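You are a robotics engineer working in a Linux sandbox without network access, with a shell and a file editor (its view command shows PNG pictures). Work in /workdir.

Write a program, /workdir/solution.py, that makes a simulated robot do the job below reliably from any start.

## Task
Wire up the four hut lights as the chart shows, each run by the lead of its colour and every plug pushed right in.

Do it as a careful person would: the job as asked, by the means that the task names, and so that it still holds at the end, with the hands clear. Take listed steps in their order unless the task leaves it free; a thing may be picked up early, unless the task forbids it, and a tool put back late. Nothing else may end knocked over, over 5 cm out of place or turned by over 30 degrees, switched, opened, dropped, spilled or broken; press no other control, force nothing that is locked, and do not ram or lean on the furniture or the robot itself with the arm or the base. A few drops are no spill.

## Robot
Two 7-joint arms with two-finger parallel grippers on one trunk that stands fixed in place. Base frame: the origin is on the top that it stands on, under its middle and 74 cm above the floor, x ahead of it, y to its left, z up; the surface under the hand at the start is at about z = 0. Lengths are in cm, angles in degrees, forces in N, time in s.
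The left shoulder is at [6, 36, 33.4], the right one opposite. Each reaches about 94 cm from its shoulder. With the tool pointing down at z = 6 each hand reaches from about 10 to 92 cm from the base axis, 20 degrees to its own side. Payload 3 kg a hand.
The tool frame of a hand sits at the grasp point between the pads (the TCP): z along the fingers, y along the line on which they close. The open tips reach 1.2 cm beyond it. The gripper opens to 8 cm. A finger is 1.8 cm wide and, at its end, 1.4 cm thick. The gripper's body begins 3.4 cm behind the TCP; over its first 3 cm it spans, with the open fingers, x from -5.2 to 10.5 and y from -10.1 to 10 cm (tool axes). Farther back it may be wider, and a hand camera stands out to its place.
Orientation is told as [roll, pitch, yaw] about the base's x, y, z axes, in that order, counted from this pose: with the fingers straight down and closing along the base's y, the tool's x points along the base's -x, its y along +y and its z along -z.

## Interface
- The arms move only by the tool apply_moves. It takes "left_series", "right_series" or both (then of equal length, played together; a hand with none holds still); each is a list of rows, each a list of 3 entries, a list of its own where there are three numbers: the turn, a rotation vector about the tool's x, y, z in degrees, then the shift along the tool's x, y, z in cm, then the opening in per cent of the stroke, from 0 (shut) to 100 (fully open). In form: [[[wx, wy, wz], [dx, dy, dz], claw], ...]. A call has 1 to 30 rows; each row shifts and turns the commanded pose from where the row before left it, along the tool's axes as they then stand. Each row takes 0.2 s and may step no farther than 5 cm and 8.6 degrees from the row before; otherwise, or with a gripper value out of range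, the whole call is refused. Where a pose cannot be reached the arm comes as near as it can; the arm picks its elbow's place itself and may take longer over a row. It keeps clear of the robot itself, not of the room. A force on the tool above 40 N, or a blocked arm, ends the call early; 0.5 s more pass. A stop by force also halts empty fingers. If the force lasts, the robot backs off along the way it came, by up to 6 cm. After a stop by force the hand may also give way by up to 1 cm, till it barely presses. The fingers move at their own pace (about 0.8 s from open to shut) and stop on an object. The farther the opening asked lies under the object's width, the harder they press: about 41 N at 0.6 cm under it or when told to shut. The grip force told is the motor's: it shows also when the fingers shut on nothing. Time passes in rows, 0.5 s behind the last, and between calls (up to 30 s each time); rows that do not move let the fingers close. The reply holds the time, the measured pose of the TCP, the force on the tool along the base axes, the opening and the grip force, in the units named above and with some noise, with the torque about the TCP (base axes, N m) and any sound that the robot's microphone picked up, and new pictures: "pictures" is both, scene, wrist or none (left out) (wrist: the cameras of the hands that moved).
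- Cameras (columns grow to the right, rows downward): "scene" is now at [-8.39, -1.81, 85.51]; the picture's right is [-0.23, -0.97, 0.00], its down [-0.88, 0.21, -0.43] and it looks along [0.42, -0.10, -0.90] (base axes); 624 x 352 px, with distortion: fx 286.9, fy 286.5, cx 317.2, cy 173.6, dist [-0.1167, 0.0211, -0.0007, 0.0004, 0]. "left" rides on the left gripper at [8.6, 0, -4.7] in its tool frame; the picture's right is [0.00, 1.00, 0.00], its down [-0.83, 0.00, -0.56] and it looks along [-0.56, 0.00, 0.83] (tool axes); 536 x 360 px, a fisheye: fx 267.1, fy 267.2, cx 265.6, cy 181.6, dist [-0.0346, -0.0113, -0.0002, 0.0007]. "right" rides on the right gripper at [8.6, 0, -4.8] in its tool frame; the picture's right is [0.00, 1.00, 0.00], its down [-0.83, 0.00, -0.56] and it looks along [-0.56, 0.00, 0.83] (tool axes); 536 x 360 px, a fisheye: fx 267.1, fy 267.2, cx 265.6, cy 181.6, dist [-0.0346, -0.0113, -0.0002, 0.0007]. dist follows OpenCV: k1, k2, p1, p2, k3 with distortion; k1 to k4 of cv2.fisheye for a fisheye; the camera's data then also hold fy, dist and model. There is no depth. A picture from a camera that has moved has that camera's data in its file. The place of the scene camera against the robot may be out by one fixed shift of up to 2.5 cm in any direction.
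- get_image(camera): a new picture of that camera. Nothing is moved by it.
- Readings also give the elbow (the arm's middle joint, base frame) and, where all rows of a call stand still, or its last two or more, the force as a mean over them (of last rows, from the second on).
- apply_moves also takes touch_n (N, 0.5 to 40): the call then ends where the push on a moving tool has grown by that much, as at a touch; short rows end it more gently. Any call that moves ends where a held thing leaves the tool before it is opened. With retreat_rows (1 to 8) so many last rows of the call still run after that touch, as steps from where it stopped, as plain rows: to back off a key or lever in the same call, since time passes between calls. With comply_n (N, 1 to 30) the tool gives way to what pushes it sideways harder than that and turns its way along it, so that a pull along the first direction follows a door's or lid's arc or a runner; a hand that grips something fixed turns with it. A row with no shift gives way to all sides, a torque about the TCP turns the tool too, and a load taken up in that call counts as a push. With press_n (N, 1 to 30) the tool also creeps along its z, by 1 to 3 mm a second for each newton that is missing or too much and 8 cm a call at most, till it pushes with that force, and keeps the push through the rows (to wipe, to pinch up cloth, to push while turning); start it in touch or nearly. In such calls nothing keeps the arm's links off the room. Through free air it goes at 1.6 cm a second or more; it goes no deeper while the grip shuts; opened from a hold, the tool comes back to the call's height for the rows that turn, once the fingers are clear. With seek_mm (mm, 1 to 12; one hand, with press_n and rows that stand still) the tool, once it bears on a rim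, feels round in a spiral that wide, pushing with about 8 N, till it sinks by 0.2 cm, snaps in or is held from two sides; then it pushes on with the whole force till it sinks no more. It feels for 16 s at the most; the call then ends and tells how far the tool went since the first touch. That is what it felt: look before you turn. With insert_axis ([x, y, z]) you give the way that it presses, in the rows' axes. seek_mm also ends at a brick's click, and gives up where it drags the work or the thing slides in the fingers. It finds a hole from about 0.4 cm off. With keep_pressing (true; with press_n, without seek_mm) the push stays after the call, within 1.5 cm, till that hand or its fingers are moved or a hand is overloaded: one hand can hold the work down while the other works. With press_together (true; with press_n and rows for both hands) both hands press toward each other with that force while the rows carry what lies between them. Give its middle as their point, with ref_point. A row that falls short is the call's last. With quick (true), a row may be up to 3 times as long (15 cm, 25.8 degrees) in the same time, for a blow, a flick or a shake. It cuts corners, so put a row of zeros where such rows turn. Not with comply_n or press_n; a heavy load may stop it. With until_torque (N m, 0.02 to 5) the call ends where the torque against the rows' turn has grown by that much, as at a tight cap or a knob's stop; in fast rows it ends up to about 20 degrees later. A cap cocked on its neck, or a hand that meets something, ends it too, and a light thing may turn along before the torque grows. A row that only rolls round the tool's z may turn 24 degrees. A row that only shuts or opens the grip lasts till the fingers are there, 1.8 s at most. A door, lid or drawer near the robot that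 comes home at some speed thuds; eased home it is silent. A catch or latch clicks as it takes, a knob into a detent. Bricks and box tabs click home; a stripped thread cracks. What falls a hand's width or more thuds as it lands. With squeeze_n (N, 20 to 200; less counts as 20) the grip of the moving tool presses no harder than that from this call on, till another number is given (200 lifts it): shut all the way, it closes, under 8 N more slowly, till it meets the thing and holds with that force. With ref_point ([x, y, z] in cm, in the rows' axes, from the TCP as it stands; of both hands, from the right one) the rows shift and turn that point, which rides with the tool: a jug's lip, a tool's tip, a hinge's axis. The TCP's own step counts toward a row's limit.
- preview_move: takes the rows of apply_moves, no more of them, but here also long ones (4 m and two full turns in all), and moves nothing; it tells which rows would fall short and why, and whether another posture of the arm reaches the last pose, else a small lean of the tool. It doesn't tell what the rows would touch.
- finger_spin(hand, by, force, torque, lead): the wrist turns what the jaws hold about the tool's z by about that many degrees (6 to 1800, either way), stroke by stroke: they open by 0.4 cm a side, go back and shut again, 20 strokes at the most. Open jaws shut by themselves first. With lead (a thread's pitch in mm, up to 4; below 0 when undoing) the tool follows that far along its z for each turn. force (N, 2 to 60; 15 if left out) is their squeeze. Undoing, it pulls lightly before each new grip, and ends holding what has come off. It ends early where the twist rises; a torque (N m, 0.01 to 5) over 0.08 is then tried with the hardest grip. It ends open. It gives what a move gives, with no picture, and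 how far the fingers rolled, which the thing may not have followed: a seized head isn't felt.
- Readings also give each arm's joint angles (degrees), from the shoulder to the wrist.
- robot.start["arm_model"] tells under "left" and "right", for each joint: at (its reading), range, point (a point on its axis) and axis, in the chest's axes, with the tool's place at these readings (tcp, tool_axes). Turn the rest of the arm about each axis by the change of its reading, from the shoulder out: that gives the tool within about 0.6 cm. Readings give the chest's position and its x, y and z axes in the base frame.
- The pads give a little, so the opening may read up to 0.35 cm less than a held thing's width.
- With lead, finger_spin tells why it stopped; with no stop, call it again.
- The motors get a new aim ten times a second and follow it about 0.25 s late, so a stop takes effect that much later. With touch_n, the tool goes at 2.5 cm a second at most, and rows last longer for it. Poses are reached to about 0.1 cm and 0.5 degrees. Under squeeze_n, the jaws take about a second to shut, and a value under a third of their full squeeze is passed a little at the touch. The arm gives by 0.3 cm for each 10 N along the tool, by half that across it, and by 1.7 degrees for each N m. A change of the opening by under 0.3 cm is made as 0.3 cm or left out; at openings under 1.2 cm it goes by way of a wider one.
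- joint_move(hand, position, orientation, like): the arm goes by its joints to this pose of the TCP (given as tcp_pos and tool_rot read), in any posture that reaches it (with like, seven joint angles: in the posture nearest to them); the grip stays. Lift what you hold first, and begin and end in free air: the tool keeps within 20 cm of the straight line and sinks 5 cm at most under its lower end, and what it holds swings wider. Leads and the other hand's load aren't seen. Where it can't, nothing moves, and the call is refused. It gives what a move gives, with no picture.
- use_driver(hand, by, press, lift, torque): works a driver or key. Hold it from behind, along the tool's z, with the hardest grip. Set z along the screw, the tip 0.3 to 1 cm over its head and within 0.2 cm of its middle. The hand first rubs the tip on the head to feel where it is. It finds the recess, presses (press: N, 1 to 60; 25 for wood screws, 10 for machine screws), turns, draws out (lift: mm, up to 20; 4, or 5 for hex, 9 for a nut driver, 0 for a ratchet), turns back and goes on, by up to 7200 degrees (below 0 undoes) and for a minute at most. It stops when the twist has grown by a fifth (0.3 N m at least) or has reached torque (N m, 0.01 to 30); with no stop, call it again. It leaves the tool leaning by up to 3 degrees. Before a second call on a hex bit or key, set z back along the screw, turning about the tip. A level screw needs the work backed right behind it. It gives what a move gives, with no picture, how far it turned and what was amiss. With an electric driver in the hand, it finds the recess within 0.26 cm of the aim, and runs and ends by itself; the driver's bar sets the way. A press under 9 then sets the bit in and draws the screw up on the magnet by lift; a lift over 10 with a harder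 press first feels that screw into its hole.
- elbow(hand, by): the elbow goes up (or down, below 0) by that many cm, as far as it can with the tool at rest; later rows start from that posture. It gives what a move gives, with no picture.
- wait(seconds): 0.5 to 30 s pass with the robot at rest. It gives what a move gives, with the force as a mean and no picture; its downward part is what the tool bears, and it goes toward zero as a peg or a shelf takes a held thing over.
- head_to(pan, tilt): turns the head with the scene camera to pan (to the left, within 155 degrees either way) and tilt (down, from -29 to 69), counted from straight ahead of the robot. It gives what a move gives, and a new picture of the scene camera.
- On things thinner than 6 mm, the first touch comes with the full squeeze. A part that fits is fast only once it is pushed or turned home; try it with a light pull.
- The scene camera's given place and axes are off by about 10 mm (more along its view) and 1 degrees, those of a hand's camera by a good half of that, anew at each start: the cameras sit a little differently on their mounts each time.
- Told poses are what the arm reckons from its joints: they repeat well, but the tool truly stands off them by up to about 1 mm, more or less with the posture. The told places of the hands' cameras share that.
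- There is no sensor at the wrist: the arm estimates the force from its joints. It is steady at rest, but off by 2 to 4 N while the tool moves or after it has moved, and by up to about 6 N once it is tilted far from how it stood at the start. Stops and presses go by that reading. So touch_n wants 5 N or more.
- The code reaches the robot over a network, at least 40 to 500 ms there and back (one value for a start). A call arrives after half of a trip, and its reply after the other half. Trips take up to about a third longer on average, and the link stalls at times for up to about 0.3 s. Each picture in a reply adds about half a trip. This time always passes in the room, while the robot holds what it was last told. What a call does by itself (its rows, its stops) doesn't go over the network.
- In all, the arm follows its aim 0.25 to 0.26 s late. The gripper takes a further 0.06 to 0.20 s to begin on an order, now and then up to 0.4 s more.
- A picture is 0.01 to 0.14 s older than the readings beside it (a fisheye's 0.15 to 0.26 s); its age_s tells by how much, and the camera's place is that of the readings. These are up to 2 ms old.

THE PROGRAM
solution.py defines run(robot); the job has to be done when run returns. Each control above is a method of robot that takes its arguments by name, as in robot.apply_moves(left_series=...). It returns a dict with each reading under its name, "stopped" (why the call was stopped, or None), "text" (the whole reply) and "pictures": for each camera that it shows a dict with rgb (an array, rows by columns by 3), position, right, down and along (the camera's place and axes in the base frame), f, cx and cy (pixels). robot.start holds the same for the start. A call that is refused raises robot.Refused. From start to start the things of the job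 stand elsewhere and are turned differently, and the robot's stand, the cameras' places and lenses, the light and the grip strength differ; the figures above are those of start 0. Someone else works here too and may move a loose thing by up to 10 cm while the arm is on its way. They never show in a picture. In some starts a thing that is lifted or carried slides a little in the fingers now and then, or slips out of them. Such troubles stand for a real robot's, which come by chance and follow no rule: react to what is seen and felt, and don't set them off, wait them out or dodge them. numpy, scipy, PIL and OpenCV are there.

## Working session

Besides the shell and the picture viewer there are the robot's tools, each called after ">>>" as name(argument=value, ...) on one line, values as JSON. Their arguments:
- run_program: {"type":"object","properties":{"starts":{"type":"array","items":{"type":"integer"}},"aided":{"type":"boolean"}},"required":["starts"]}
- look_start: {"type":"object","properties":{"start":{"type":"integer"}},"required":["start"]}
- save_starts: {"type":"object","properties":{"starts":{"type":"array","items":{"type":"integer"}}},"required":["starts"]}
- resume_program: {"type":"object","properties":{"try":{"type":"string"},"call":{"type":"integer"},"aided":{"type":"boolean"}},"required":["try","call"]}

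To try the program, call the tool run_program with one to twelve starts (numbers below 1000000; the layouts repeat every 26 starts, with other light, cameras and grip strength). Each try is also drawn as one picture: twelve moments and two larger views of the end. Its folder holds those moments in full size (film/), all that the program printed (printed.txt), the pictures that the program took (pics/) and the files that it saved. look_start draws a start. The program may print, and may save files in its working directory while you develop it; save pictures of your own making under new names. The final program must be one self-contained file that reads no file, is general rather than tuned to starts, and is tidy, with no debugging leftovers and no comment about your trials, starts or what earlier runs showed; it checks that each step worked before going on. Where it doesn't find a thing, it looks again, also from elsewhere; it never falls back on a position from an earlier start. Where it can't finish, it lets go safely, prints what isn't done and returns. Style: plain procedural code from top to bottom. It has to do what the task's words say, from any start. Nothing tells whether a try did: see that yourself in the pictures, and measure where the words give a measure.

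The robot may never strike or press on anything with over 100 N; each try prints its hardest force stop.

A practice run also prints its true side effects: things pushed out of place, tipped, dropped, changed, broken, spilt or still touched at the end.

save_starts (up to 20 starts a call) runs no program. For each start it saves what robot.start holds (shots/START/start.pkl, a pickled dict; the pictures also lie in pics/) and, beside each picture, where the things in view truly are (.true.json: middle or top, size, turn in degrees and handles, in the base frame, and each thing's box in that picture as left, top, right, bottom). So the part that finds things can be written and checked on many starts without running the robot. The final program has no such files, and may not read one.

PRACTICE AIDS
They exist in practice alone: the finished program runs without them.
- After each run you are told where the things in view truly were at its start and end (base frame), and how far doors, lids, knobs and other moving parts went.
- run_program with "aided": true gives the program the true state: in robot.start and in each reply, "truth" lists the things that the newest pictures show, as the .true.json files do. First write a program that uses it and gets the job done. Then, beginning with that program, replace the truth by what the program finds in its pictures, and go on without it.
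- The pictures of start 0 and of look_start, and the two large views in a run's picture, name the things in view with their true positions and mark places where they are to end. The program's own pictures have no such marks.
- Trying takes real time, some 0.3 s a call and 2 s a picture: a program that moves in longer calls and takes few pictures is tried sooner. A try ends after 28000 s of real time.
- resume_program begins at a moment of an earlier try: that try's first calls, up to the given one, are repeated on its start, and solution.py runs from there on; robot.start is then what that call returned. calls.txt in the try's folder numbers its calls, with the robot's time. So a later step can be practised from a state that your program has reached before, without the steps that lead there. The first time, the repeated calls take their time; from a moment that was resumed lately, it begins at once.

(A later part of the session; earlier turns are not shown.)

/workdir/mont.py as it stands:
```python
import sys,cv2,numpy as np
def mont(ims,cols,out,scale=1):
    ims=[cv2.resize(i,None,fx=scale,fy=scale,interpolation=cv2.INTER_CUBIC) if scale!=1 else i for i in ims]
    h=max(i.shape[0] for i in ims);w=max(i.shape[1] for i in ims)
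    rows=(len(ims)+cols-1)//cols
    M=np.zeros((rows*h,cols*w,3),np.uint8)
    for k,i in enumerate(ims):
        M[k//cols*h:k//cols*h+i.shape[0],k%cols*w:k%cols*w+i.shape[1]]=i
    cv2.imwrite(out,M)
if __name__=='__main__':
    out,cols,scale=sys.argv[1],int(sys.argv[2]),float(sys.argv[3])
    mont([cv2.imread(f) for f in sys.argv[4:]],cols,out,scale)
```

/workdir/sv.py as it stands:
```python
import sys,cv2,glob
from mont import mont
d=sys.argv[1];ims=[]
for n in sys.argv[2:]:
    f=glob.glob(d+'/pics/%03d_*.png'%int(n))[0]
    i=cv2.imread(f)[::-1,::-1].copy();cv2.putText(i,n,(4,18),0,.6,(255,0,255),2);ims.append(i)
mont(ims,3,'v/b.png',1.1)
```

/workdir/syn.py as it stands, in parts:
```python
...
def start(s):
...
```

```bash
cd /workdir && cat > cp_.py <<'E'
import sys,glob,re,itertools,collections
# classify the steps of a run from its call names
def seq(d):
    L=[l.split() for l in open(d+'/calls.txt')]
    s=''.join({'apply_moves':'A','joint_move':'J','wait':'w','get_image':'G','head_to':'H'}.get(l[3],'?') for l in L)
    return s,L
tot=collections.Counter()
for d in sorted(sum([glob.glob(a) for a in sys.argv[1:]],[])):
    s,L=seq(d)
    out=[]
    for m in re.finditer(r'wG(A[AJ]*)',s):
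        g=[(k,len(list(v))) for k,v in itertools.groupby(m.group(1))]
        As=[n for k,n in g if k=='A']
        out.append((L[m.start()][1],As))
    print(d[5:],' '.join('%s:%s'%(t.split('.')[0],'-'.join(map(str,a))) for t,a in out))
E
python cp_.py 'runs/046_start9005[259]'; for s in 90052 90055 90059; do echo $s; grep -E "SETBACK|DRAW|JSTOP|force" runs/046_start$s/log.txt | cut -c1-130; done; echo; python cp_.py 'runs/047_*'
```

```text
046_start90052 100:1 110:4-3 153:1 170:4-3 230:5 269:4-3 310:1 325:4-3 386:4-3 433:4-3 477:4-4 517:1 525:4-4 584:4-3 632:4-3 669:1 681:4-3 746:4-3 797:4-4 839:1 851:4-4 911:4-3 945:1-5 986:4-4 1041:4-4 1111:4-3 1156:4-7 1229:4-4 1280:1 1296:4-4 1352:4-3 1394:4-7 1462:4-4 1678:1-1
046_start90055 126:1 141:4-3 191:1 206:4-3 266:4-3 313:1 338:4-3 391:1 401:4-3 445:1 456:4-3 502:1 513:4-3 563:4-3 599:1 608:4-3 660:4-3 719:4-3 778:4-6 859:4-4 928:4-4 997:4-4 1069:4-4 1187:4-3 1239:4-7 1321:4-3 1402:4-5 1475:4-4 1549:4-8 1695:4-3 1753:6 1788:1 1808:5 1939:4-3 1997:4-4 2048:4-4 2284:1-1
046_start90059 145:4-3 212:4-3 287:4-3 334:1 352:4-3 399:1 413:4-3 476:4-3 543:4-10-3 680:4-3 737:4-3 791:4-4 836:1 847:4-4 927:4-3 979:1 990:4-3 1038:1 1057:4-3 1109:1 1120:4-3 1179:4-3 1242:4-3 1297:4-3 1347:4-3 1406:4-3 1462:4-3 1530:4-3 1587:4-3 1640:4-3 1689:4-4 1752:4-4 1824:4-4 1890:4-4 1964:4-4 2026:1 2045:4-4 2110:4-5 2188:4-4
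90052
237 SETBACK the fingers did not get it
332 stop left stopped in row 10 (left hand): the force on the tool changed by as much as was asked; the commanded pose now lies on
90055
1159 SETBACK the right arm found no way
1364 SETBACK the right arm found no way
1586 stop right stopped in row 4 (right hand): the force on the tool passed its limit at 40 N (the readings are from after the sto
1607 SETBACK the right arm found no way
1626 DRAW OUT 4
1763 stop right stopped in row 2 (right hand): the force on the tool changed by as much as was asked; the commanded pose now lies 
1763 SETBACK it did not come up
1816 SETBACK the fingers did not get it
1888 SETBACK it no longer lies there
1946 stop right stopped in row 10 (right hand): the force on the tool changed by as much as was asked; the commanded pose now lies
90059
375 stop left stopped in row 3 (left hand): the force on the tool changed by as much as was asked; the commanded pose now lies on 
625 SETBACK it did not go in
634 stop left stopped in row 3 (left hand): the force on the tool changed by as much as was asked; the commanded pose now lies on 

047_start90064 123:4-3 180:4-3 243:4-3 289:1 301:4-3 370:4-3 431:4-3 480:4-4 525:1 535:4-4 600:4-3 639:1 651:4-3 712:4-4 771:4-4 838:4-4 910:4-4 971:4-4 1042:4-4 1101:4-4 1176:4-4 1420:1-1
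047_start90065 94:1 103:4-3 143:1 154:4-3 194:1 206:4-3 244:1 257:4-3 292:1 311:5 369:4-3 422:4-4 474:4-4 524:4-3 574:4-3 630:4-3 671:4-4 718:4-4 774:4-17 882:4-4 940:4-4 981:1 992:4-4 1053:4-4 1122:4-4 1312:1-1
047_start90066 104:1 114:4-3 157:1 174:4-3 228:4-3 288:4-3 350:4-3 401:4-3 478:4-3 531:4-4 580:4-4 642:4-4 701:4-4 743:1 756:4-4 804:1 813:4-5 876:4-4 976:4-4 1038:4-4 1106:4-10-3 1218:4-4 1448:1-1
047_start90068 113:4-3 156:1 169:4-3 225:4-3 274:1 285:4-3 326:1 346:4-3 389:1 402:4-4 451:4-4 501:4-3 547:4-3 608:4-4 662:4-4 721:4-4 782:4-4 838:4-4 922:1 934:4-3 981:5 1012:1 1019:4-3 1076:4-4 1143:4-3 1185:1 1197:4-4 1245:1 1252:4-4 1483:1-1
047_start90070 110:4-3 151:1 167:4-3 226:4-3 278:4-3 346:4-3 402:4-3 445:4-4 485:1 495:4-4 552:4-4 614:4-7 689:4-4 755:4-7 828:4-4 889:4-4 944:4-4 1004:4-4
047_start90071 104:1 114:4-3 156:1 167:4-3 209:1 218:4-3 261:1 270:4-3 334:4-3 387:4-4 441:4-4 484:1 495:4-3 531:1 544:4-3 600:4-3 641:4-4 690:4-4 748:4-4 792:1 802:5 846:5 908:4-3 950:1 959:4-14-3 1061:1 1073:4-4 1137:4-4 1207:4-4 1270:4-4 1326:4-4 1546:1-1
047_start90073 117:4-3 175:4-3 248:4-3 287:1 303:4-3 346:1 374:4-1 413:1 426:4-4 481:4-4 565:4-3 610:4-3 674:4-3 722:4-4 778:5 811:1 822:4-3 861:1 874:4-4 934:4-3 993:4-4 1047:4-4 1106:4-4 1151:1 1162:4-3 1222:4-3 1269:4-3 1333:4-4 1387:4-4 1451:4-3 1493:1 1504:4-4 1700:1
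047_start90074 113:4-3 154:1 166:4-3 207:1 223:4-3 285:4-3 349:4-3 406:4-4 462:4-4 503:1 515:4-3 569:4-4 631:4-4 688:4-4 758:4-4 812:4-4 874:4-4 930:4-4 1005:4-4 1230:1-1
047_start90081 106:4-3 147:1 159:4-3 200:1 213:4-3 269:4-3 303:1 318:4-3 355:1 365:4-3 405:4-4 440:1 450:4-6 501:1 512:4-3 548:1 561:4-3 607:4-3 649:4-3 690:4-6 744:4-4 780:1 787:4-3 819:1 826:4-3 878:4-4 939:4-7-3 1020:1 1030:4-4 1091:4-7 1157:1 1170:4-3 1228:4-3 1273:4-4 1326:4-4 1379:4-4 1577:1-1
047_start90086 96:1 105:4-3 145:1 158:4-3 195:1 212:4-3 252:1 267:4-3 328:4-3 381:4-4 428:4-4 480:4-4 537:4-4 592:5 636:5 658:1 674:4-4 736:4-4 792:4-4 845:4-4 904:4-4 960:4-4 1168:1-1
047_start90088 124:1 136:4-3 182:1 198:4-3 249:1 263:4-3 309:1 324:4-3 388:4-3 449:4-3 500:4-4 544:1 557:4-4 604:1 622:4-4 688:4-4 760:4-4 876:4-3 916:1 927:4-4 998:4-4 1073:4-4 1145:4-4 1219:4-4
047_start90089 109:1 120:4-3 166:1 178:4-3 268:4-3 309:1 329:4-3 392:4-3 453:4-3 488:1 499:4-15-3 610:1 621:4-3 670:4-3 717:4-3 752:1 762:4-4 820:4-4 875:4-3 947:4-3 1010:4-3 1050:1 1062:4-3 1100:1 1109:4-3 1176:4-3 1236:4-3 1279:1 1290:4-3 1350:4-3 1409:4-4 1464:4-4 1523:4-4 1592:4-3 1645:4-4 1718:4-3 1783:4-3 1835:4-3 1891:4-4 1969:4-4 2034:4-4 2109:4-3 2148:1 2159:4-4 2374:1-1
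```

```bash
cd /workdir && awk '$2>370 && $2<430' runs/047_start90073/calls.txt | grep get_image | tr '\n' ';'; echo; N=$(awk '$2>370 && $2<430 && $4=="get_image"{print $1}' runs/047_start90073/calls.txt | tr '\n' ' '); python sv.py runs/047_start90073 $N; cmp solution.py final_047.py && echo same
```

```text
205 374.3 s get_image;218 399.2 s get_image;221 403.6 s get_image;225 409.3 s get_image;228 414.1 s get_image;235 426.4 s get_image;
sameTraceback (most recent call last):
  File "/workdir/sv.py", line 5, in <module>
    f=glob.glob(d+'/pics/%03d_*.png'%int(n))[0]
      ~~~~~~~~~~~~~~~~~~~~~~~~~~~~~~~~~~~~~~^^^
IndexError: list index out of range
```

>>> run_program(starts=[90067,90069,90072,90075,90076,90077,90078,90079,90080,90083,90085,90087])

```text
start 90067: the program ran to its end; ended at 1640 s after 862 calls; force stops 0; side effects: none; picture: runs/048_start90067/film.png
truly, at the start (base frame, cm): black lead middle [29.5, -13.7, 0.7]; black plug middle [26.2, 12.5, 0.7], turned -174.0 degrees; black plug middle [28.4, -39.9, 0.7], turned -7.0 degrees; yellow lead middle [30.5, -18.1, 0.3]; yellow plug middle [32.2, 7.6, 0.7], turned 8.0 degrees; yellow plug middle [25.7, -43.7, 0.7], turned -178.0 degrees; blue lead middle [37.3, -14.8, 0.3]; blue plug middle [37.2, 11.8, 0.7], turned -18.0 degrees; blue plug middle [37.3, -41.4, 0.7], turned -47.0 degrees; red lead middle [25.1, 2.2, 0.3]; red plug middle [25.3, 28.9, 0.7], turned -10.0 degrees; red plug middle [25.0, -24.4, 0.7], turned -10.0 degrees; green lead middle [29.7, -10.2, 0.3]; green plug middle [28.6, 16.4, 0.7], turned 1.0 degrees; green plug middle [30.1, -36.8, 0.7], turned 179.0 degrees; wiring chart middle [59.1, -5.9, 13.3], turned -88.0 degrees
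truly, at the end (base frame, cm): black lead middle [24.5, -0.6, 0.9]; black plug middle [38.1, 2.0, 2.7], turned 88.0 degrees; black plug middle [38.1, -5.5, 2.6], turned -88.0 degrees; yellow lead middle [25.0, 0.8, 0.9]; yellow plug middle [38.1, 11.0, 2.6], turned -89.0 degrees; yellow plug middle [38.1, -9.5, 2.6], turned -89.0 degrees; blue lead middle [26.2, -28.7, 1.3]; blue plug middle [38.1, -43.5, 2.6], turned 90.0 degrees; blue plug middle [38.1, -13.5, 2.6], turned 91.0 degrees; red lead middle [28.0, 1.2, 1.4]; red plug middle [38.1, 20.0, 2.6], turned 81.0 degrees; red plug middle [38.1, -17.5, 2.6], turned 97.0 degrees; green lead middle [24.4, -27.2, 0.9]; green plug middle [38.1, -21.5, 2.6], turned 85.0 degrees; green plug middle [38.1, -33.5, 2.6], turned 86.0 degrees
All ten plugs are pushed right in.

start 90069: the program ran to its end; ended at 1268 s after 803 calls; force stops 0; side effects: none; picture: runs/048_start90069/film.png
truly, at the start (base frame, cm): black lead middle [28.1, -16.3, 0.3]; black plug middle [26.8, 10.3, 0.7], turned 2.0 degrees; black plug middle [29.5, -42.8, 0.7], turned -176.0 degrees; yellow lead middle [34.6, -9.9, 0.3]; yellow plug middle [35.1, 16.7, 0.7], turned -18.0 degrees; yellow plug middle [34.0, -36.6, 0.7], turned -126.0 degrees; blue lead middle [30.7, -3.8, 0.3]; blue plug middle [30.3, 22.9, 0.7], turned -17.0 degrees; blue plug middle [31.0, -30.4, 0.7], turned -46.0 degrees; red lead middle [20.5, -4.7, 0.3]; red plug middle [15.8, 21.5, 0.7], turned 1.0 degrees; red plug middle [25.1, -31.0, 0.7], turned 1.0 degrees; green lead middle [21.0, -23.9, 0.3]; green plug middle [17.1, 2.4, 0.7], turned 3.0 degrees; green plug middle [25.0, -50.2, 0.7], turned -165.0 degrees; wiring chart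 middle [59.9, -19.0, 13.3], turned -92.0 degrees
truly, at the end (base frame, cm): black lead middle [24.5, -1.0, 0.9]; black plug middle [38.1, 2.0, 2.6], turned -85.0 degrees; black plug middle [38.1, -5.5, 2.6], turned -85.0 degrees; yellow lead middle [25.0, 0.1, 1.0]; yellow plug middle [38.1, 11.0, 2.6], turned -92.0 degrees; yellow plug middle [38.1, -9.5, 2.6], turned -91.0 degrees; blue lead middle [26.2, -28.4, 1.1]; blue plug middle [38.1, -13.5, 2.6], turned 88.0 degrees; blue plug middle [38.1, -43.5, 2.6], turned -87.0 degrees; red lead middle [28.3, 0.7, 1.3]; red plug middle [38.1, 20.0, 2.6], turned -92.0 degrees; red plug middle [38.1, -17.5, 2.6], turned -90.0 degrees; green lead middle [24.3, -27.6, 0.9]; green plug middle [38.1, -21.5, 2.6], turned 89.0 degrees; green plug middle [38.1, -33.5, 2.6], turned -88.0 degrees
All ten plugs are pushed right in.

start 90072: the program ran to its end; ended at 1345 s after 718 calls; force stops 0; side effects: none; picture: runs/048_start90072/film.png
truly, at the start (base frame, cm): black lead middle [36.5, -6.1, 0.3]; black plug middle [36.7, 20.3, 0.7], turned 1.0 degrees; black plug middle [35.4, -32.0, 0.7], turned -165.0 degrees; yellow lead middle [36.2, -20.6, 0.3]; yellow plug middle [33.6, 5.7, 0.7], turned 180.0 degrees; yellow plug middle [38.7, -47.1, 0.7], turned 2.0 degrees; blue lead middle [30.0, -2.1, 0.3]; blue plug middle [28.9, 24.5, 0.7], turned -16.0 degrees; blue plug middle [31.0, -28.7, 0.7], turned -45.0 degrees; red lead middle [24.0, -1.9, 0.3]; red plug middle [24.6, 24.7, 0.7], turned -9.0 degrees; red plug middle [23.5, -28.5, 0.7], turned -11.0 degrees; green lead middle [17.4, -3.6, 0.3]; green plug middle [16.3, 23.0, 0.7], turned -3.0 degrees; green plug middle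 [18.7, -30.2, 0.7], turned -171.0 degrees; wiring chart middle [60.8, -12.0, 13.3], turned -88.0 degrees
truly, at the end (base frame, cm): black lead middle [24.8, 5.7, 0.8]; black plug middle [38.1, 7.0, 2.5], turned 146.0 degrees; black plug middle [38.1, -0.5, 2.6], turned -89.0 degrees; yellow lead middle [24.9, 6.8, 1.0]; yellow plug middle [38.1, 16.0, 2.6], turned 90.0 degrees; yellow plug middle [38.1, -4.5, 2.6], turned 88.0 degrees; blue lead middle [26.2, -22.8, 1.1]; blue plug middle [38.1, -8.5, 2.6], turned 90.0 degrees; blue plug middle [38.1, -38.5, 2.6], turned 52.0 degrees; red lead middle [28.0, 6.3, 1.3]; red plug middle [38.1, 25.0, 2.6], turned -91.0 degrees; red plug middle [38.1, -12.5, 2.6], turned -96.0 degrees; green lead middle [24.4, -22.2, 0.9]; green plug middle [38.1, -16.5, 2.6], turned 94.0 degrees; green plug middle [38.1, -28.5, 2.6], turned -89.0 degrees
All ten plugs are pushed right in.

start 90075: the program ran to its end; ended at 1895 s after 952 calls; force stops 0; side effects: none; picture: runs/048_start90075/film.png
truly, at the start (base frame, cm): black lead middle [27.7, -19.5, 0.3]; black plug middle [28.1, 7.1, 0.7], turned -2.0 degrees; black plug middle [27.3, -46.1, 0.7], turned 180.0 degrees; yellow lead middle [37.1, -9.4, 0.3]; yellow plug middle [37.0, 17.2, 0.7], turned -17.0 degrees; yellow plug middle [37.1, -36.0, 0.7], turned -121.0 degrees; blue lead middle [34.5, -18.4, 0.3]; blue plug middle [35.7, 8.2, 0.7], turned -21.0 degrees; blue plug middle [33.1, -45.0, 0.7], turned -50.0 degrees; red lead middle [22.6, -1.1, 0.3]; red plug middle [28.4, 24.9, 0.7], turned -31.0 degrees; red plug middle [16.8, -27.0, 0.7], turned 44.0 degrees; green lead middle [19.2, -12.1, 0.3]; green plug middle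 [22.0, 14.4, 0.7], turned -13.0 degrees; wiring chart middle [58.3, -8.7, 13.3], turned -92.0 degrees
truly, at the end (base frame, cm): black lead middle [24.6, -0.8, 0.9]; black plug middle [38.1, 2.0, 2.6], turned 90.0 degrees; black plug middle [38.1, -5.5, 2.6], turned -73.0 degrees; yellow lead middle [24.8, 1.1, 0.9]; yellow plug middle [38.1, 11.0, 2.6], turned 90.0 degrees; yellow plug middle [38.1, -9.5, 2.6], turned -89.0 degrees; blue lead middle [33.4, -33.6, 2.3]; blue plug middle [38.1, -13.5, 2.6], turned -91.0 degrees; blue plug middle [38.1, -43.5, 2.6], turned -90.0 degrees; red lead middle [28.2, 1.8, 1.3]; red plug middle [38.1, 20.0, 2.6], turned -90.0 degrees; red plug middle [38.1, -17.5, 2.6], turned -92.0 degrees; green lead middle [24.5, -26.4, 1.0]; green plug middle [38.1, -21.5, 2.6], turned 88.0 degrees; green plug middle [38.1, -33.5, 2.6], turned 64.0 degrees
All ten plugs are pushed right in.

start 90076: the program ran to its end; ended at 1245 s after 754 calls; force stops 0; side effects: none; picture: runs/048_start90076/film.png
truly, at the start (base frame, cm): black lead middle [32.0, -26.6, 0.3]; black plug middle [28.1, -0.6, 0.7], turned -1.0 degrees; black plug middle [37.2, -52.5, 0.7], turned -170.0 degrees; yellow lead middle [33.1, -18.8, 0.3]; yellow plug middle [33.1, 7.7, 0.7], turned -178.0 degrees; yellow plug middle [33.5, -45.4, 0.7], turned 4.0 degrees; blue lead middle [34.8, -8.7, 0.3]; blue plug middle [33.7, 17.9, 0.7], turned -4.0 degrees; blue plug middle [35.8, -35.3, 0.7], turned -171.0 degrees; red lead middle [27.0, -2.2, 0.3]; red plug middle [29.8, 24.2, 0.7], turned -16.0 degrees; red plug middle [24.2, -28.7, 0.7], turned -17.0 degrees; green lead middle [21.6, -24.8, 0.3]; green plug middle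 [15.2, 1.0, 0.7], turned 7.0 degrees; green plug middle [28.1, -50.7, 0.7], turned -159.0 degrees; wiring chart middle [62.4, -21.7, 13.3], turned -90.0 degrees
truly, at the end (base frame, cm): black lead middle [24.5, -1.2, 0.8]; black plug middle [38.1, 2.0, 2.6], turned -95.0 degrees; black plug middle [38.1, -5.5, 2.6], turned -90.0 degrees; yellow lead middle [24.8, 1.1, 0.9]; yellow plug middle [38.1, 11.0, 2.6], turned 91.0 degrees; yellow plug middle [38.1, -9.5, 2.6], turned -90.0 degrees; blue lead middle [26.2, -28.8, 1.1]; blue plug middle [38.1, -13.5, 2.6], turned -24.0 degrees; blue plug middle [38.1, -43.5, 2.6], turned -88.0 degrees; red lead middle [28.0, 1.4, 1.4]; red plug middle [38.1, 20.0, 2.6], turned -89.0 degrees; red plug middle [38.1, -17.5, 2.6], turned -93.0 degrees; green lead middle [24.3, -27.3, 0.9]; green plug middle [38.1, -21.5, 2.6], turned -91.0 degrees; green plug middle [38.1, -33.5, 2.6], turned -89.0 degrees
All ten plugs are pushed right in.

start 90077: the program ran to its end; ended at 1499 s after 919 calls; force stops 0; side effects: none; picture: runs/048_start90077/film.png
truly, at the start (base frame, cm): black lead middle [28.2, -24.5, 0.3]; black plug middle [26.8, 2.1, 0.7], turned 14.0 degrees; black plug middle [29.5, -51.1, 0.7], turned -176.0 degrees; yellow lead middle [36.0, -23.1, 0.3]; yellow plug middle [38.3, 3.3, 0.7], turned -16.0 degrees; yellow plug middle [36.3, -49.8, 0.7], turned -175.0 degrees; blue lead middle [33.4, -12.3, 0.3]; blue plug middle [35.9, 14.2, 0.7], turned -167.0 degrees; blue plug middle [30.8, -38.8, 0.7], turned -25.0 degrees; red lead middle [26.7, -13.3, 0.3]; red plug middle [29.9, 13.1, 0.7], turned -12.0 degrees; red plug middle [24.9, -39.9, 0.7], turned -1.0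 degrees; green lead middle [20.6, -29.4, 0.3]; green plug middle [16.9, -3.0, 0.7], turned 2.0 degrees; green plug middle [24.5, -55.7, 0.7], turned -165.0 degrees; wiring chart middle [58.3, -12.7, 13.3], turned -93.0 degrees
truly, at the end (base frame, cm): black lead middle [24.8, -4.1, 0.8]; black plug middle [38.1, -3.0, 2.6], turned 90.0 degrees; black plug middle [38.1, -10.5, 2.5], turned -75.0 degrees; yellow lead middle [24.8, -3.9, 1.1]; yellow plug middle [38.1, 6.0, 2.6], turned -89.0 degrees; yellow plug middle [38.1, -14.5, 2.6], turned -99.0 degrees; blue lead middle [26.1, -33.2, 1.1]; blue plug middle [38.1, -18.5, 2.5], turned 98.0 degrees; blue plug middle [38.1, -48.5, 2.6], turned 91.0 degrees; red lead middle [28.0, -3.7, 1.4]; red plug middle [38.1, 15.0, 2.6], turned 88.0 degrees; red plug middle [38.1, -22.5, 2.6], turned 72.0 degrees; green lead middle [24.3, -32.1, 0.9]; green plug middle [38.1, -26.5, 2.6], turned 92.0 degrees; green plug middle [38.1, -38.5, 2.6], turned -88.0 degrees
All ten plugs are pushed right in.

start 90078: the program ran to its end; ended at 1334 s after 746 calls; force stops 1, the hardest at 40 N; side effects: none; picture: runs/048_start90078/film.png
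truly, at the start (base frame, cm): black lead middle [28.7, -21.1, 0.3]; black plug middle [22.6, 4.1, 0.7], turned 32.0 degrees; black plug middle [29.1, -47.6, 0.7], turned -179.0 degrees; yellow lead middle [34.1, -26.8, 0.3]; yellow plug middle [33.3, -0.2, 0.7], turned -44.0 degrees; yellow plug middle [34.7, -53.4, 0.7], turned -47.0 degrees; blue lead middle [31.0, -4.8, 0.4]; blue plug middle [26.4, 21.2, 0.7], turned 3.0 degrees; blue plug middle [35.8, -31.0, 0.7], turned -177.0 degrees; red lead middle [28.4, -6.3, 0.3]; red plug middle [32.2, 20.0, 0.7], turned -13.0 degrees; red plug middle [24.7, -32.6, 0.7], turned -14.0 degrees; green lead middle [19.4, -16.1, 0.3]; green plug middle [21.9, 10.3, 0.7], turned -174.0 degrees; wiring chart middle [62.2, -15.7, 13.3], turned -90.0 degrees
truly, at the end (base frame, cm): black lead middle [25.1, -3.8, 0.8]; black plug middle [38.1, -3.0, 2.6], turned 89.0 degrees; black plug middle [38.1, -10.5, 2.6], turned -90.0 degrees; yellow lead middle [25.0, -2.3, 0.9]; yellow plug middle [38.1, 6.0, 2.6], turned 92.0 degrees; yellow plug middle [38.1, -14.5, 2.6], turned 86.0 degrees; blue lead middle [27.5, -30.9, 2.0]; blue plug middle [38.1, -48.5, 2.6], turned -91.0 degrees; blue plug middle [38.1, -18.5, 2.6], turned -89.0 degrees; red lead middle [27.9, -3.8, 1.3]; red plug middle [38.1, 15.0, 2.6], turned 90.0 degrees; red plug middle [38.1, -22.5, 2.6], turned 79.0 degrees; green lead middle [24.3, -32.0, 0.9]; green plug middle [38.1, -26.5, 2.6], turned 92.0 degrees; green plug middle [38.1, -38.5, 2.6], turned -85.0 degrees
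All ten plugs are pushed right in.

start 90079: the program ran to its end; ended at 1688 s after 1018 calls; force stops 4, the hardest at 40 N; side effects: none; picture: runs/048_start90079/film.png
truly, at the start (base frame, cm): black lead middle [23.3, -23.3, 0.3]; black plug middle [11.5, 0.4, 0.7], turned 25.0 degrees; black plug middle [29.6, -48.4, 0.7], turned 180.0 degrees; yellow lead middle [34.4, -16.4, 0.3]; yellow plug middle [31.9, 9.9, 0.7], turned 16.0 degrees; yellow plug middle [33.4, -42.9, 0.7], turned 177.0 degrees; blue lead middle [37.0, 1.3, 0.3]; blue plug middle [37.2, 27.9, 0.7], turned -131.0 degrees; blue plug middle [36.5, -25.3, 0.7], turned -6.0 degrees; red lead middle [31.7, -14.2, 0.4]; red plug middle [28.6, 11.9, 0.7], turned -177.0 degrees; red plug middle [32.6, -40.1, 0.7], turned -10.0 degrees; green lead middle [16.4, -13.5, 0.3]; green plug middle [16.4, 13.1, 0.7], turned -3.0 degrees; green plug middle [16.5, -40.2, 0.7], turned -178.0 degrees; wiring chart middle [62.1, -13.9, 13.3], turned -92.0 degrees
truly, at the end (base frame, cm): black lead middle [28.1, -5.1, 1.3]; black plug middle [38.1, 2.0, 2.6], turned -89.0 degrees; black plug middle [38.1, -5.5, 2.6], turned 90.0 degrees; yellow lead middle [24.9, 1.7, 1.0]; yellow plug middle [38.1, 11.0, 2.6], turned -91.0 degrees; yellow plug middle [38.1, -9.5, 2.6], turned -90.0 degrees; blue lead middle [27.4, -25.8, 1.0]; blue plug middle [38.1, -13.5, 2.6], turned 90.0 degrees; blue plug middle [38.1, -43.5, 2.5], turned -82.0 degrees; red lead middle [27.9, 1.2, 1.3]; red plug middle [38.1, 20.0, 2.6], turned 86.0 degrees; red plug middle [38.1, -17.5, 2.6], turned 58.0 degrees; green lead middle [24.4, -27.5, 0.8]; green plug middle [38.1, -21.5, 2.6],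 turned 97.0 degrees; green plug middle [38.1, -33.5, 2.6], turned -84.0 degrees
All ten plugs are pushed right in.

start 90080: the program ran to its end; ended at 1460 s after 781 calls; force stops 0; side effects: none; picture: runs/048_start90080/film.png
truly, at the start (base frame, cm): black lead middle [29.1, -18.9, 0.3]; black plug middle [27.3, 7.4, 0.7], turned 177.0 degrees; black plug middle [30.1, -45.2, 0.7], turned -2.0 degrees; yellow lead middle [36.5, -15.9, 0.3]; yellow plug middle [36.4, 10.7, 0.7], turned -17.0 degrees; yellow plug middle [36.7, -42.5, 0.7], turned -124.0 degrees; blue lead middle [29.3, -15.7, 0.3]; blue plug middle [31.0, 10.6, 0.7], turned 175.0 degrees; blue plug middle [25.0, -41.8, 0.7], turned 2.0 degrees; red lead middle [23.0, -1.4, 0.3]; red plug middle [27.4, 24.7, 0.7], turned 172.0 degrees; red plug middle [18.2, -27.2, 0.7], turned 4.0 degrees; green lead middle [24.3, -27.3, 0.3]; green plug middle [18.8, -1.3, 0.7], turned 6.0 degrees; green plug middle [29.7, -53.3, 0.7], turned -171.0 degrees; wiring chart middle [62.0, -19.2, 13.3], turned -87.0 degrees
truly, at the end (base frame, cm): black lead middle [24.6, -0.7, 0.9]; black plug middle [38.1, 2.0, 2.6], turned 86.0 degrees; black plug middle [38.1, -5.5, 2.6], turned 34.0 degrees; yellow lead middle [24.8, 1.2, 1.0]; yellow plug middle [38.1, 11.0, 2.6], turned 91.0 degrees; yellow plug middle [38.1, -9.5, 2.6], turned -91.0 degrees; blue lead middle [26.2, -28.4, 1.1]; blue plug middle [38.1, -13.5, 2.6], turned 90.0 degrees; blue plug middle [38.1, -43.5, 2.6], turned -89.0 degrees; red lead middle [28.0, 1.2, 1.4]; red plug middle [38.1, 20.0, 2.6], turned 81.0 degrees; red plug middle [38.1, -17.5, 2.6], turned 95.0 degrees; green lead middle [24.3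, -27.3, 0.8]; green plug middle [38.1, -21.5, 2.6], turned 93.0 degrees; green plug middle [38.1, -33.5, 2.5], turned 47.0 degrees
All ten plugs are pushed right in.

start 90083: the program ran to its end; ended at 1221 s after 680 calls; force stops 0; side effects: none; picture: runs/048_start90083/film.png
truly, at the start (base frame, cm): black lead middle [26.4, -16.9, 0.3]; black plug middle [27.2, 9.7, 0.7], turned -2.0 degrees; black plug middle [25.8, -43.5, 0.7], turned 179.0 degrees; yellow lead middle [35.7, -17.8, 0.3]; yellow plug middle [34.9, 8.8, 0.7], turned -15.0 degrees; yellow plug middle [36.6, -44.4, 0.7], turned -123.0 degrees; blue lead middle [29.6, -1.8, 0.3]; blue plug middle [29.5, 24.8, 0.7], turned -21.0 degrees; blue plug middle [29.6, -28.4, 0.7], turned -50.0 degrees; red lead middle [20.5, -3.1, 0.3]; red plug middle [17.2, 23.1, 0.7], turned -176.0 degrees; red plug middle [24.5, -29.2, 0.7], turned 5.0 degrees; green lead middle [20.2, -12.4, 0.3]; green plug middle [22.7, 14.0, 0.7], turned -1.0 degrees; green plug middle [18.1, -38.8, 0.7], turned 176.0 degrees; wiring chart middle [60.7, -11.1, 13.3], turned -97.0 degrees
truly, at the end (base frame, cm): black lead middle [24.7, 4.8, 0.8]; black plug middle [38.1, 7.0, 2.6], turned -85.0 degrees; black plug middle [38.1, -0.5, 2.6], turned -86.0 degrees; yellow lead middle [24.8, 6.6, 1.0]; yellow plug middle [38.1, 16.0, 2.6], turned 90.0 degrees; yellow plug middle [38.1, -4.5, 2.6], turned -68.0 degrees; blue lead middle [26.2, -23.1, 1.0]; blue plug middle [38.1, -8.5, 2.6], turned -91.0 degrees; blue plug middle [38.1, -38.5, 2.5], turned -83.0 degrees; red lead middle [28.0, 6.4, 1.3]; red plug middle [38.1, 25.0, 2.6], turned -91.0 degrees; red plug middle [38.1,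 -12.5, 2.6], turned -88.0 degrees; green lead middle [24.4, -22.4, 0.8]; green plug middle [38.1, -16.5, 2.6], turned 93.0 degrees; green plug middle [38.1, -28.5, 2.6], turned -89.0 degrees
All ten plugs are pushed right in.

start 90085: the program ran to its end; ended at 1697 s after 894 calls; force stops 0; side effects: none; picture: runs/048_start90085/film.png
truly, at the start (base frame, cm): black lead middle [27.2, -30.8, 0.3]; black plug middle [28.1, -4.2, 0.7], turned -3.0 degrees; black plug middle [26.4, -57.4, 0.7], turned 179.0 degrees; yellow lead middle [36.1, -21.6, 0.3]; yellow plug middle [35.4, 5.0, 0.7], turned -21.0 degrees; yellow plug middle [36.8, -48.2, 0.7], turned -148.0 degrees; blue lead middle [32.3, -12.9, 0.3]; blue plug middle [28.5, 13.5, 0.7], turned -139.0 degrees; blue plug middle [34.6, -39.4, 0.7], turned -17.0 degrees; red lead middle [21.7, -21.3, 0.3]; red plug middle [25.1, 5.1, 0.7], turned -177.0 degrees; red plug middle [18.3, -47.7, 0.7], turned 22.0 degrees; green lead middle [19.3, -31.5, 0.3]; green plug middle [20.0, -4.9, 0.7], turned -8.0 degrees; green plug middle [18.9, -58.1, 0.7], turned -175.0 degrees; wiring chart middle [60.5, -10.1, 13.3], turned -89.0 degrees
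truly, at the end (base frame, cm): black lead middle [24.5, -6.0, 0.8]; black plug middle [38.1, -3.0, 2.6], turned 91.0 degrees; black plug middle [38.1, -10.5, 2.6], turned 89.0 degrees; yellow lead middle [24.8, -4.1, 0.9]; yellow plug middle [38.1, 6.0, 2.6], turned 90.0 degrees; yellow plug middle [38.1, -14.5, 2.6], turned -56.0 degrees; blue lead middle [26.7, -34.2, 1.2]; blue plug middle [38.1, -18.5, 2.6], turned 92.0 degrees; blue plug middle [38.1, -48.5, 2.6], turned -91.0 degrees; red lead middle [27.9, -3.5, 1.4]; red plug middle [38.1, 15.0, 2.6], turned 90.0 degrees; red plug middle [38.1, -22.5, 2.6], turned 70.0 degrees; green lead middle [25.9, -37.7, 0.9]; green plug middle [38.1, -26.5, 2.6], turned -93.0 degrees; green plug middle [38.1, -38.6, 2.6], turned 91.0 degrees
All ten plugs are pushed right in.

start 90087: the program ran to its end; ended at 1253 s after 760 calls; force stops 0; side effects: none; picture: runs/048_start90087/film.png
truly, at the start (base frame, cm): black lead middle [27.1, -15.9, 0.3]; black plug middle [27.6, 10.7, 0.7], turned -2.0 degrees; black plug middle [26.7, -42.6, 0.7], turned 180.0 degrees; yellow lead middle [33.1, -22.7, 0.3]; yellow plug middle [34.2, 3.9, 0.7], turned -20.0 degrees; yellow plug middle [32.0, -49.3, 0.7], turned -127.0 degrees; blue lead middle [30.8, -2.1, 0.3]; blue plug middle [32.1, 24.5, 0.7], turned -21.0 degrees; blue plug middle [29.3, -28.7, 0.7], turned -50.0 degrees; red lead middle [25.0, -2.7, 0.3]; red plug middle [25.8, 24.0, 0.7], turned -10.0 degrees; red plug middle [24.3, -29.3, 0.7], turned -12.0 degrees; green lead middle [18.0, -18.8, 0.3]; green plug middle [13.3, 7.4, 0.7], turned 5.0 degrees; green plug middle [22.7, -45.0, 0.7], turned -164.0 degrees; wiring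 chart middle [60.2, -5.7, 13.3], turned -86.0 degrees
truly, at the end (base frame, cm): black lead middle [24.6, -0.8, 0.9]; black plug middle [38.1, 2.0, 2.6], turned 83.0 degrees; black plug middle [38.1, -5.5, 2.6], turned -88.0 degrees; yellow lead middle [24.8, 1.1, 1.0]; yellow plug middle [38.1, 11.0, 2.6], turned 90.0 degrees; yellow plug middle [38.1, -9.5, 2.6], turned 90.0 degrees; blue lead middle [26.2, -28.4, 1.0]; blue plug middle [38.1, -13.5, 2.6], turned 89.0 degrees; blue plug middle [38.1, -43.5, 2.5], turned -82.0 degrees; red lead middle [28.0, 1.2, 1.4]; red plug middle [38.1, 20.0, 2.6], turned 88.0 degrees; red plug middle [38.1, -17.5, 2.6], turned 86.0 degrees; green lead middle [24.3, -27.7, 0.9]; green plug middle [38.1, -21.5, 2.6], turned 90.0 degrees; green plug middle [38.1, -33.5, 2.6], turned 90.0 degrees
All ten plugs are pushed right in.
```

View /workdir/runs/048_start90079/film.png

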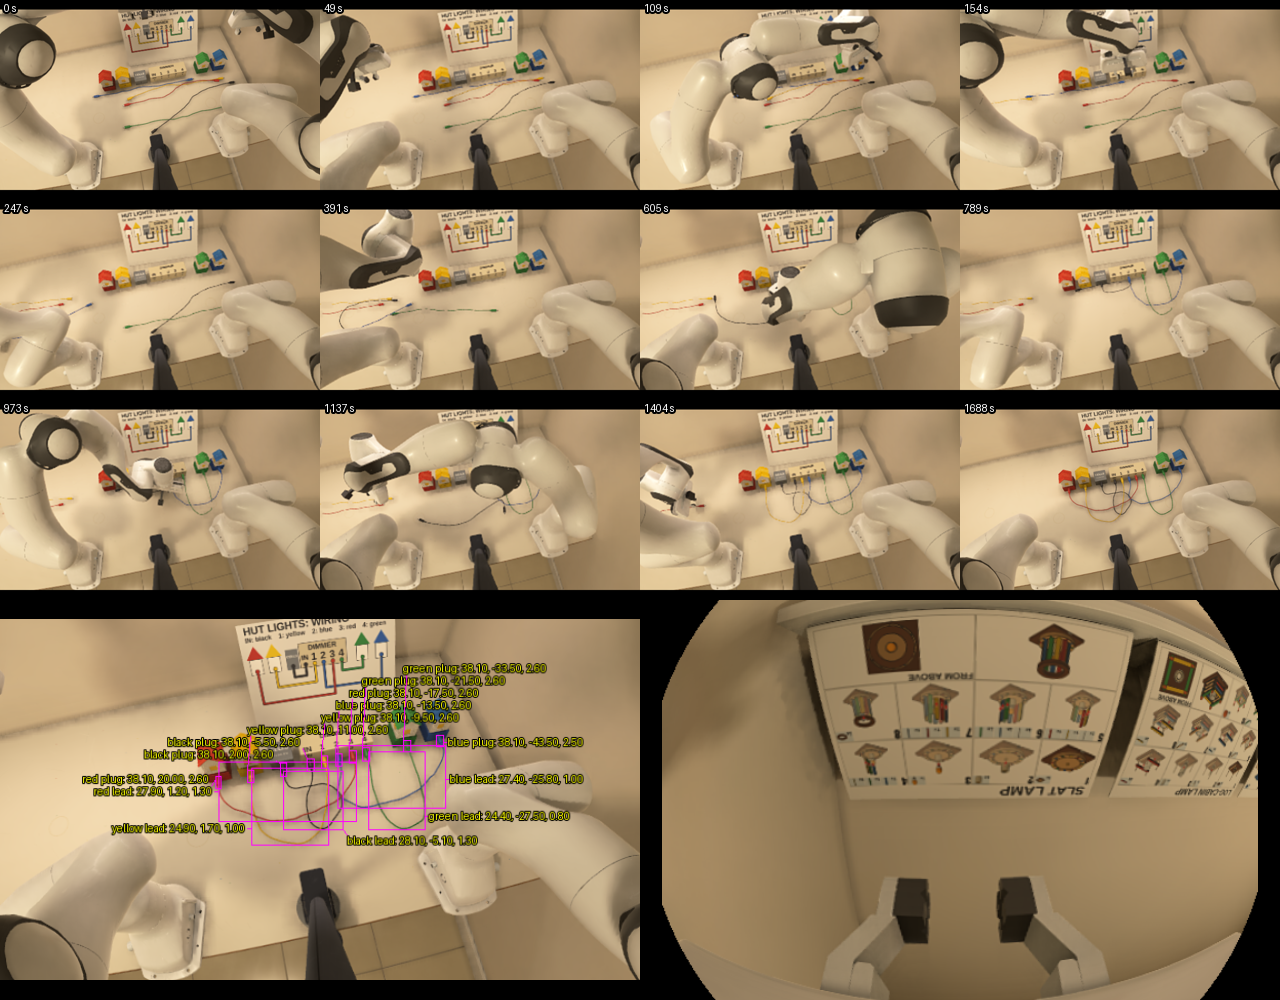

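View /workdir/runs/048_start90075/film.png

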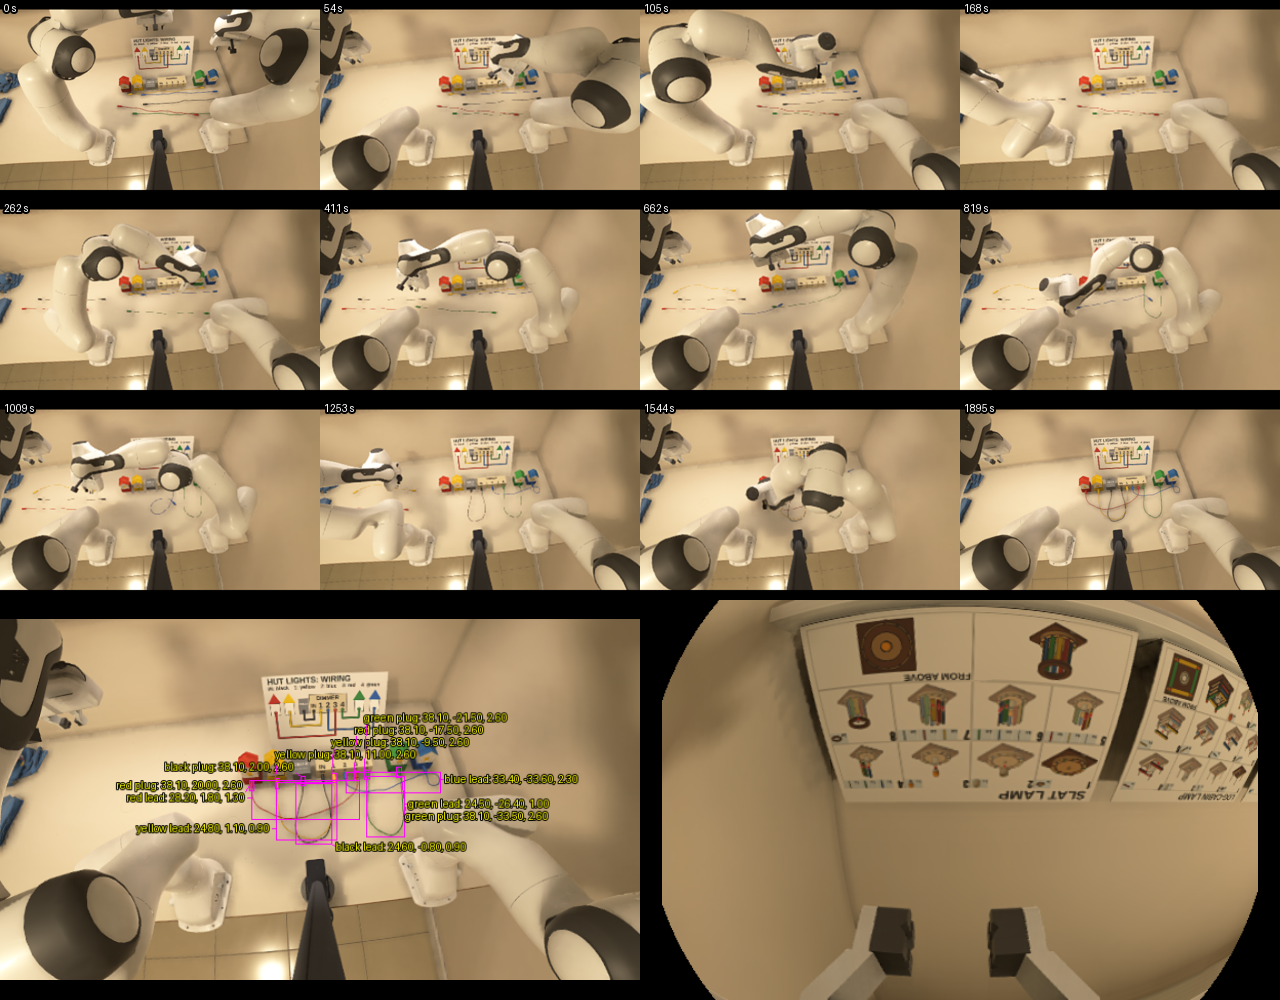

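```bash
cd /workdir && python cp_.py 'runs/048_*'; cat sv.py; ls runs/047_start90073/pics | grep png | tr '\n' ' ' | cut -c1-900; echo; awk '$4=="get_image"{print $1}' runs/047_start90073/calls.txt | tr '\n' ' ' | cut -c1-400
```

```text
048_start90067 138:4-3 184:1 197:4-3 246:1 260:4-3 307:1 322:4-3 363:1 377:4-3 422:1 433:4-3 478:1 486:4-3 548:4-3 611:4-4 653:1 666:4-4 731:4-3 790:4-4 849:4-4 915:4-4 992:4-4 1055:4-3 1098:1 1109:4-4 1185:4-3 1227:1 1235:4-4 1297:4-4 1373:4-4
048_start90069 100:4-3 150:4-3 191:1 199:4-3 236:1 247:4-3 286:1 297:4-3 339:1 350:4-4 398:4-4 449:4-3 500:4-3 559:4-3 598:4-4 646:4-4 706:4-4 765:4-4 822:4-4 863:1 871:7 899:1 911:4-3 947:1 957:4-4 1012:4-4 1067:4-4 1262:1-1
048_start90072 126:4-3 190:4-3 241:4-3 290:1 302:4-3 364:4-3 412:4-4 473:4-4 548:4-4 653:4-4 723:4-4 815:4-12 901:4-4 979:4-4 1046:4-4 1117:4-4 1337:1-1
048_start90075 135:4-3 201:4-3 251:1 269:5 320:5 381:4-3 446:4-3 499:1 510:4-3 560:1 571:4-4 631:5 674:4-4 740:4-3 799:4-3 915:4-3 966:4-4 1037:4-10 1117:4-4 1194:4-4 1257:4-4 1336:4-4 1402:4-7 1506:4-7-3 1592:1 1606:4-7 1878:1-1
048_start90076 92:1 102:4-3 144:1 161:4-3 208:4-3 247:1 263:4-3 299:1 311:4-3 349:1 360:4-4 393:1 404:4-4 450:4-4 509:4-4 563:4-4 631:3 665:3 701:4-3 734:1 748:4-5 817:4-4 861:1 876:4-11 960:1 978:4-4 1045:4-4 1240:1-1
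048_start90077 97:1 106:4-3 146:1 165:4-3 200:1 212:4-3 254:1 268:4-3 307:1 318:4-3 354:1 367:4-3 404:1 415:4-4 451:1 460:4-4 511:4-3 562:4-3 611:4-3 664:4-3 707:4-7 770:4-4 826:4-3 868:4-3 935:1 951:4-4 1016:4-4 1075:4-4 1116:1 1126:4-4 1174:1 1184:4-4 1282:4-4 1487:1-1
048_start90078 116:1 128:4-3 170:1 186:4-3 247:4-3 304:4-3 355:4-3 401:4-4 441:1 450:4-4 492:1 508:5 538:1 553:4-3 596:1 610:4-3 651:1 660:4-4 712:4-4 781:4-4 844:4-4 908:4-4 955:1 971:4-4 1034:4-4 1092:4-4
048_start90079 104:1 115:4-3 160:1 172:4-3 214:1 229:4-3 266:1 279:4-3 344:4-3 396:4-3 438:4-4 477:1 488:4-6 545:4-4 605:4-4 666:4-3 713:4-4 790:1 831:5 865:5 899:5 931:5 965:5 999:6-7 1046:1 1056:4-3 1112:4-3 1163:4-4 1222:4-4 1283:4-4 1329:1 1344:4-4 1403:4-4 1476:4-4 1682:1-1
048_start90080 125:4-3 171:1 190:4-3 242:1 253:4-3 301:1 316:4-3 366:1 377:4-4 434:4-6 494:1 504:4-3 544:1 558:4-3 626:4-3 673:4-4 733:4-4 797:4-4 861:4-4 968:4-4 1032:4-4 1131:4-4 1196:4-4 1445:1-1
048_start90083 122:4-3 176:4-3 229:4-3 275:1 291:4-3 353:4-3 391:1 401:4-5 464:4-4 535:4-7 617:4-4 675:4-4 721:1 732:4-4 797:4-4 868:4-4 935:4-4 998:4-4 1215:1-1
048_start90085 122:4-3 179:4-3 227:1 243:4-3 284:1 293:4-3 336:1 348:4-3 408:4-4 454:1 467:4-17-3 598:1 615:4-3 684:4-4 742:4-3 795:4-3 850:4-3 893:1 902:4-3 936:1 950:4-4 1017:4-3 1077:4-4 1139:4-4 1195:4-4 1259:4-4 1305:1 1322:4-4 1394:4-4 1449:4-4
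048_start90087 110:4-3 159:4-3 211:4-3 262:4-3 304:1 319:5 350:1 361:4-3 401:1 412:4-4 462:4-4 518:4-3 565:4-3 623:4-4 676:4-4 735:4-4 796:4-4 847:4-4 913:4-4 977:4-4 1044:4-4 1248:1-1
import sys,cv2,glob
from mont import mont
d=sys.argv[1];ims=[]
for n in sys.argv[2:]:
    f=glob.glob(d+'/pics/%03d_*.png'%int(n))[0]
    i=cv2.imread(f)[::-1,::-1].copy();cv2.putText(i,n,(4,18),0,.6,(255,0,255),2);ims.append(i)
mont(ims,3,'v/b.png',1.1)
000_left.png 000_right.png 000_scene.png 016_right.png 020_right.png 024_right.png 028_right.png 031_right.png 035_right.png 038_right.png 050_left.png 053_left.png 057_left.png 060_left.png 064_left.png 067_left.png 071_left.png 075_left.png 078_left.png 082_left.png 086_left.png 089_left.png 095_left.png 1018_left.png 1021_left.png 1024_left.png 118_left.png 121_left.png 124_left.png 128_left.png 133_left.png 156_left.png 159_left.png 163_left.png 166_left.png 176_left.png 192_left.png 196_left.png 199_left.png 202_left.png 209_left.png 227_left.png 230_left.png 233_left.png 236_left.png 242_left.png 256_left.png 259_left.png 264_left.png 267_left.png 274_left.png 292_left.png 295_left.png 298_left.png 301_left.png 310_right.png 326_right.png 329_right.png 338_left.png 344_left.png 359_right.png 372_right.png 375_right.png 379_right.png 382_right.png 386_right.png 399_right.png 402_rig

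13 16 20 23 26 29 32 41 44 47 50 53 56 59 62 65 68 71 74 79 97 100 103 106 110 128 131 134 137 146 160 163 166 169 175 191 194 197 200 205 218 221 225 228 235 251 254 257 260 268 283 286 295 300 314 327 330 333 336 340 352 355 359 362 377 389 392 395 400 405 422 425 428 431 437 448 451 455 458 463 475 478 481 486 492 506 509 512 517 523 537 540 543 546 554 571 574 577 580 584 600 603 607 610 617 6
```

```bash
cd /workdir && cat > pn.py <<'E'
import sys,glob
d=sys.argv[1];T=[float(l.split()[1]) for l in open(d+'/calls.txt') if l.split()[3]=='get_image']
N=sorted(int(f.split('/')[-1].split('_')[0]) for f in glob.glob(d+'/pics/*.png') if not f.split('/')[-1].startswith('000'))
assert len(T)==len(N)
print(*[N[min(range(len(T)),key=lambda i:abs(T[i]-float(t)))] for t in sys.argv[2:]])
E
python sv.py runs/048_start90079 $(python pn.py runs/048_start90079 831 865 899 965 999 1056) && cp v/b.png v/c.png; python sv.py runs/047_start90073 242 256 259 264 267 274
```

```text
(no output)
```

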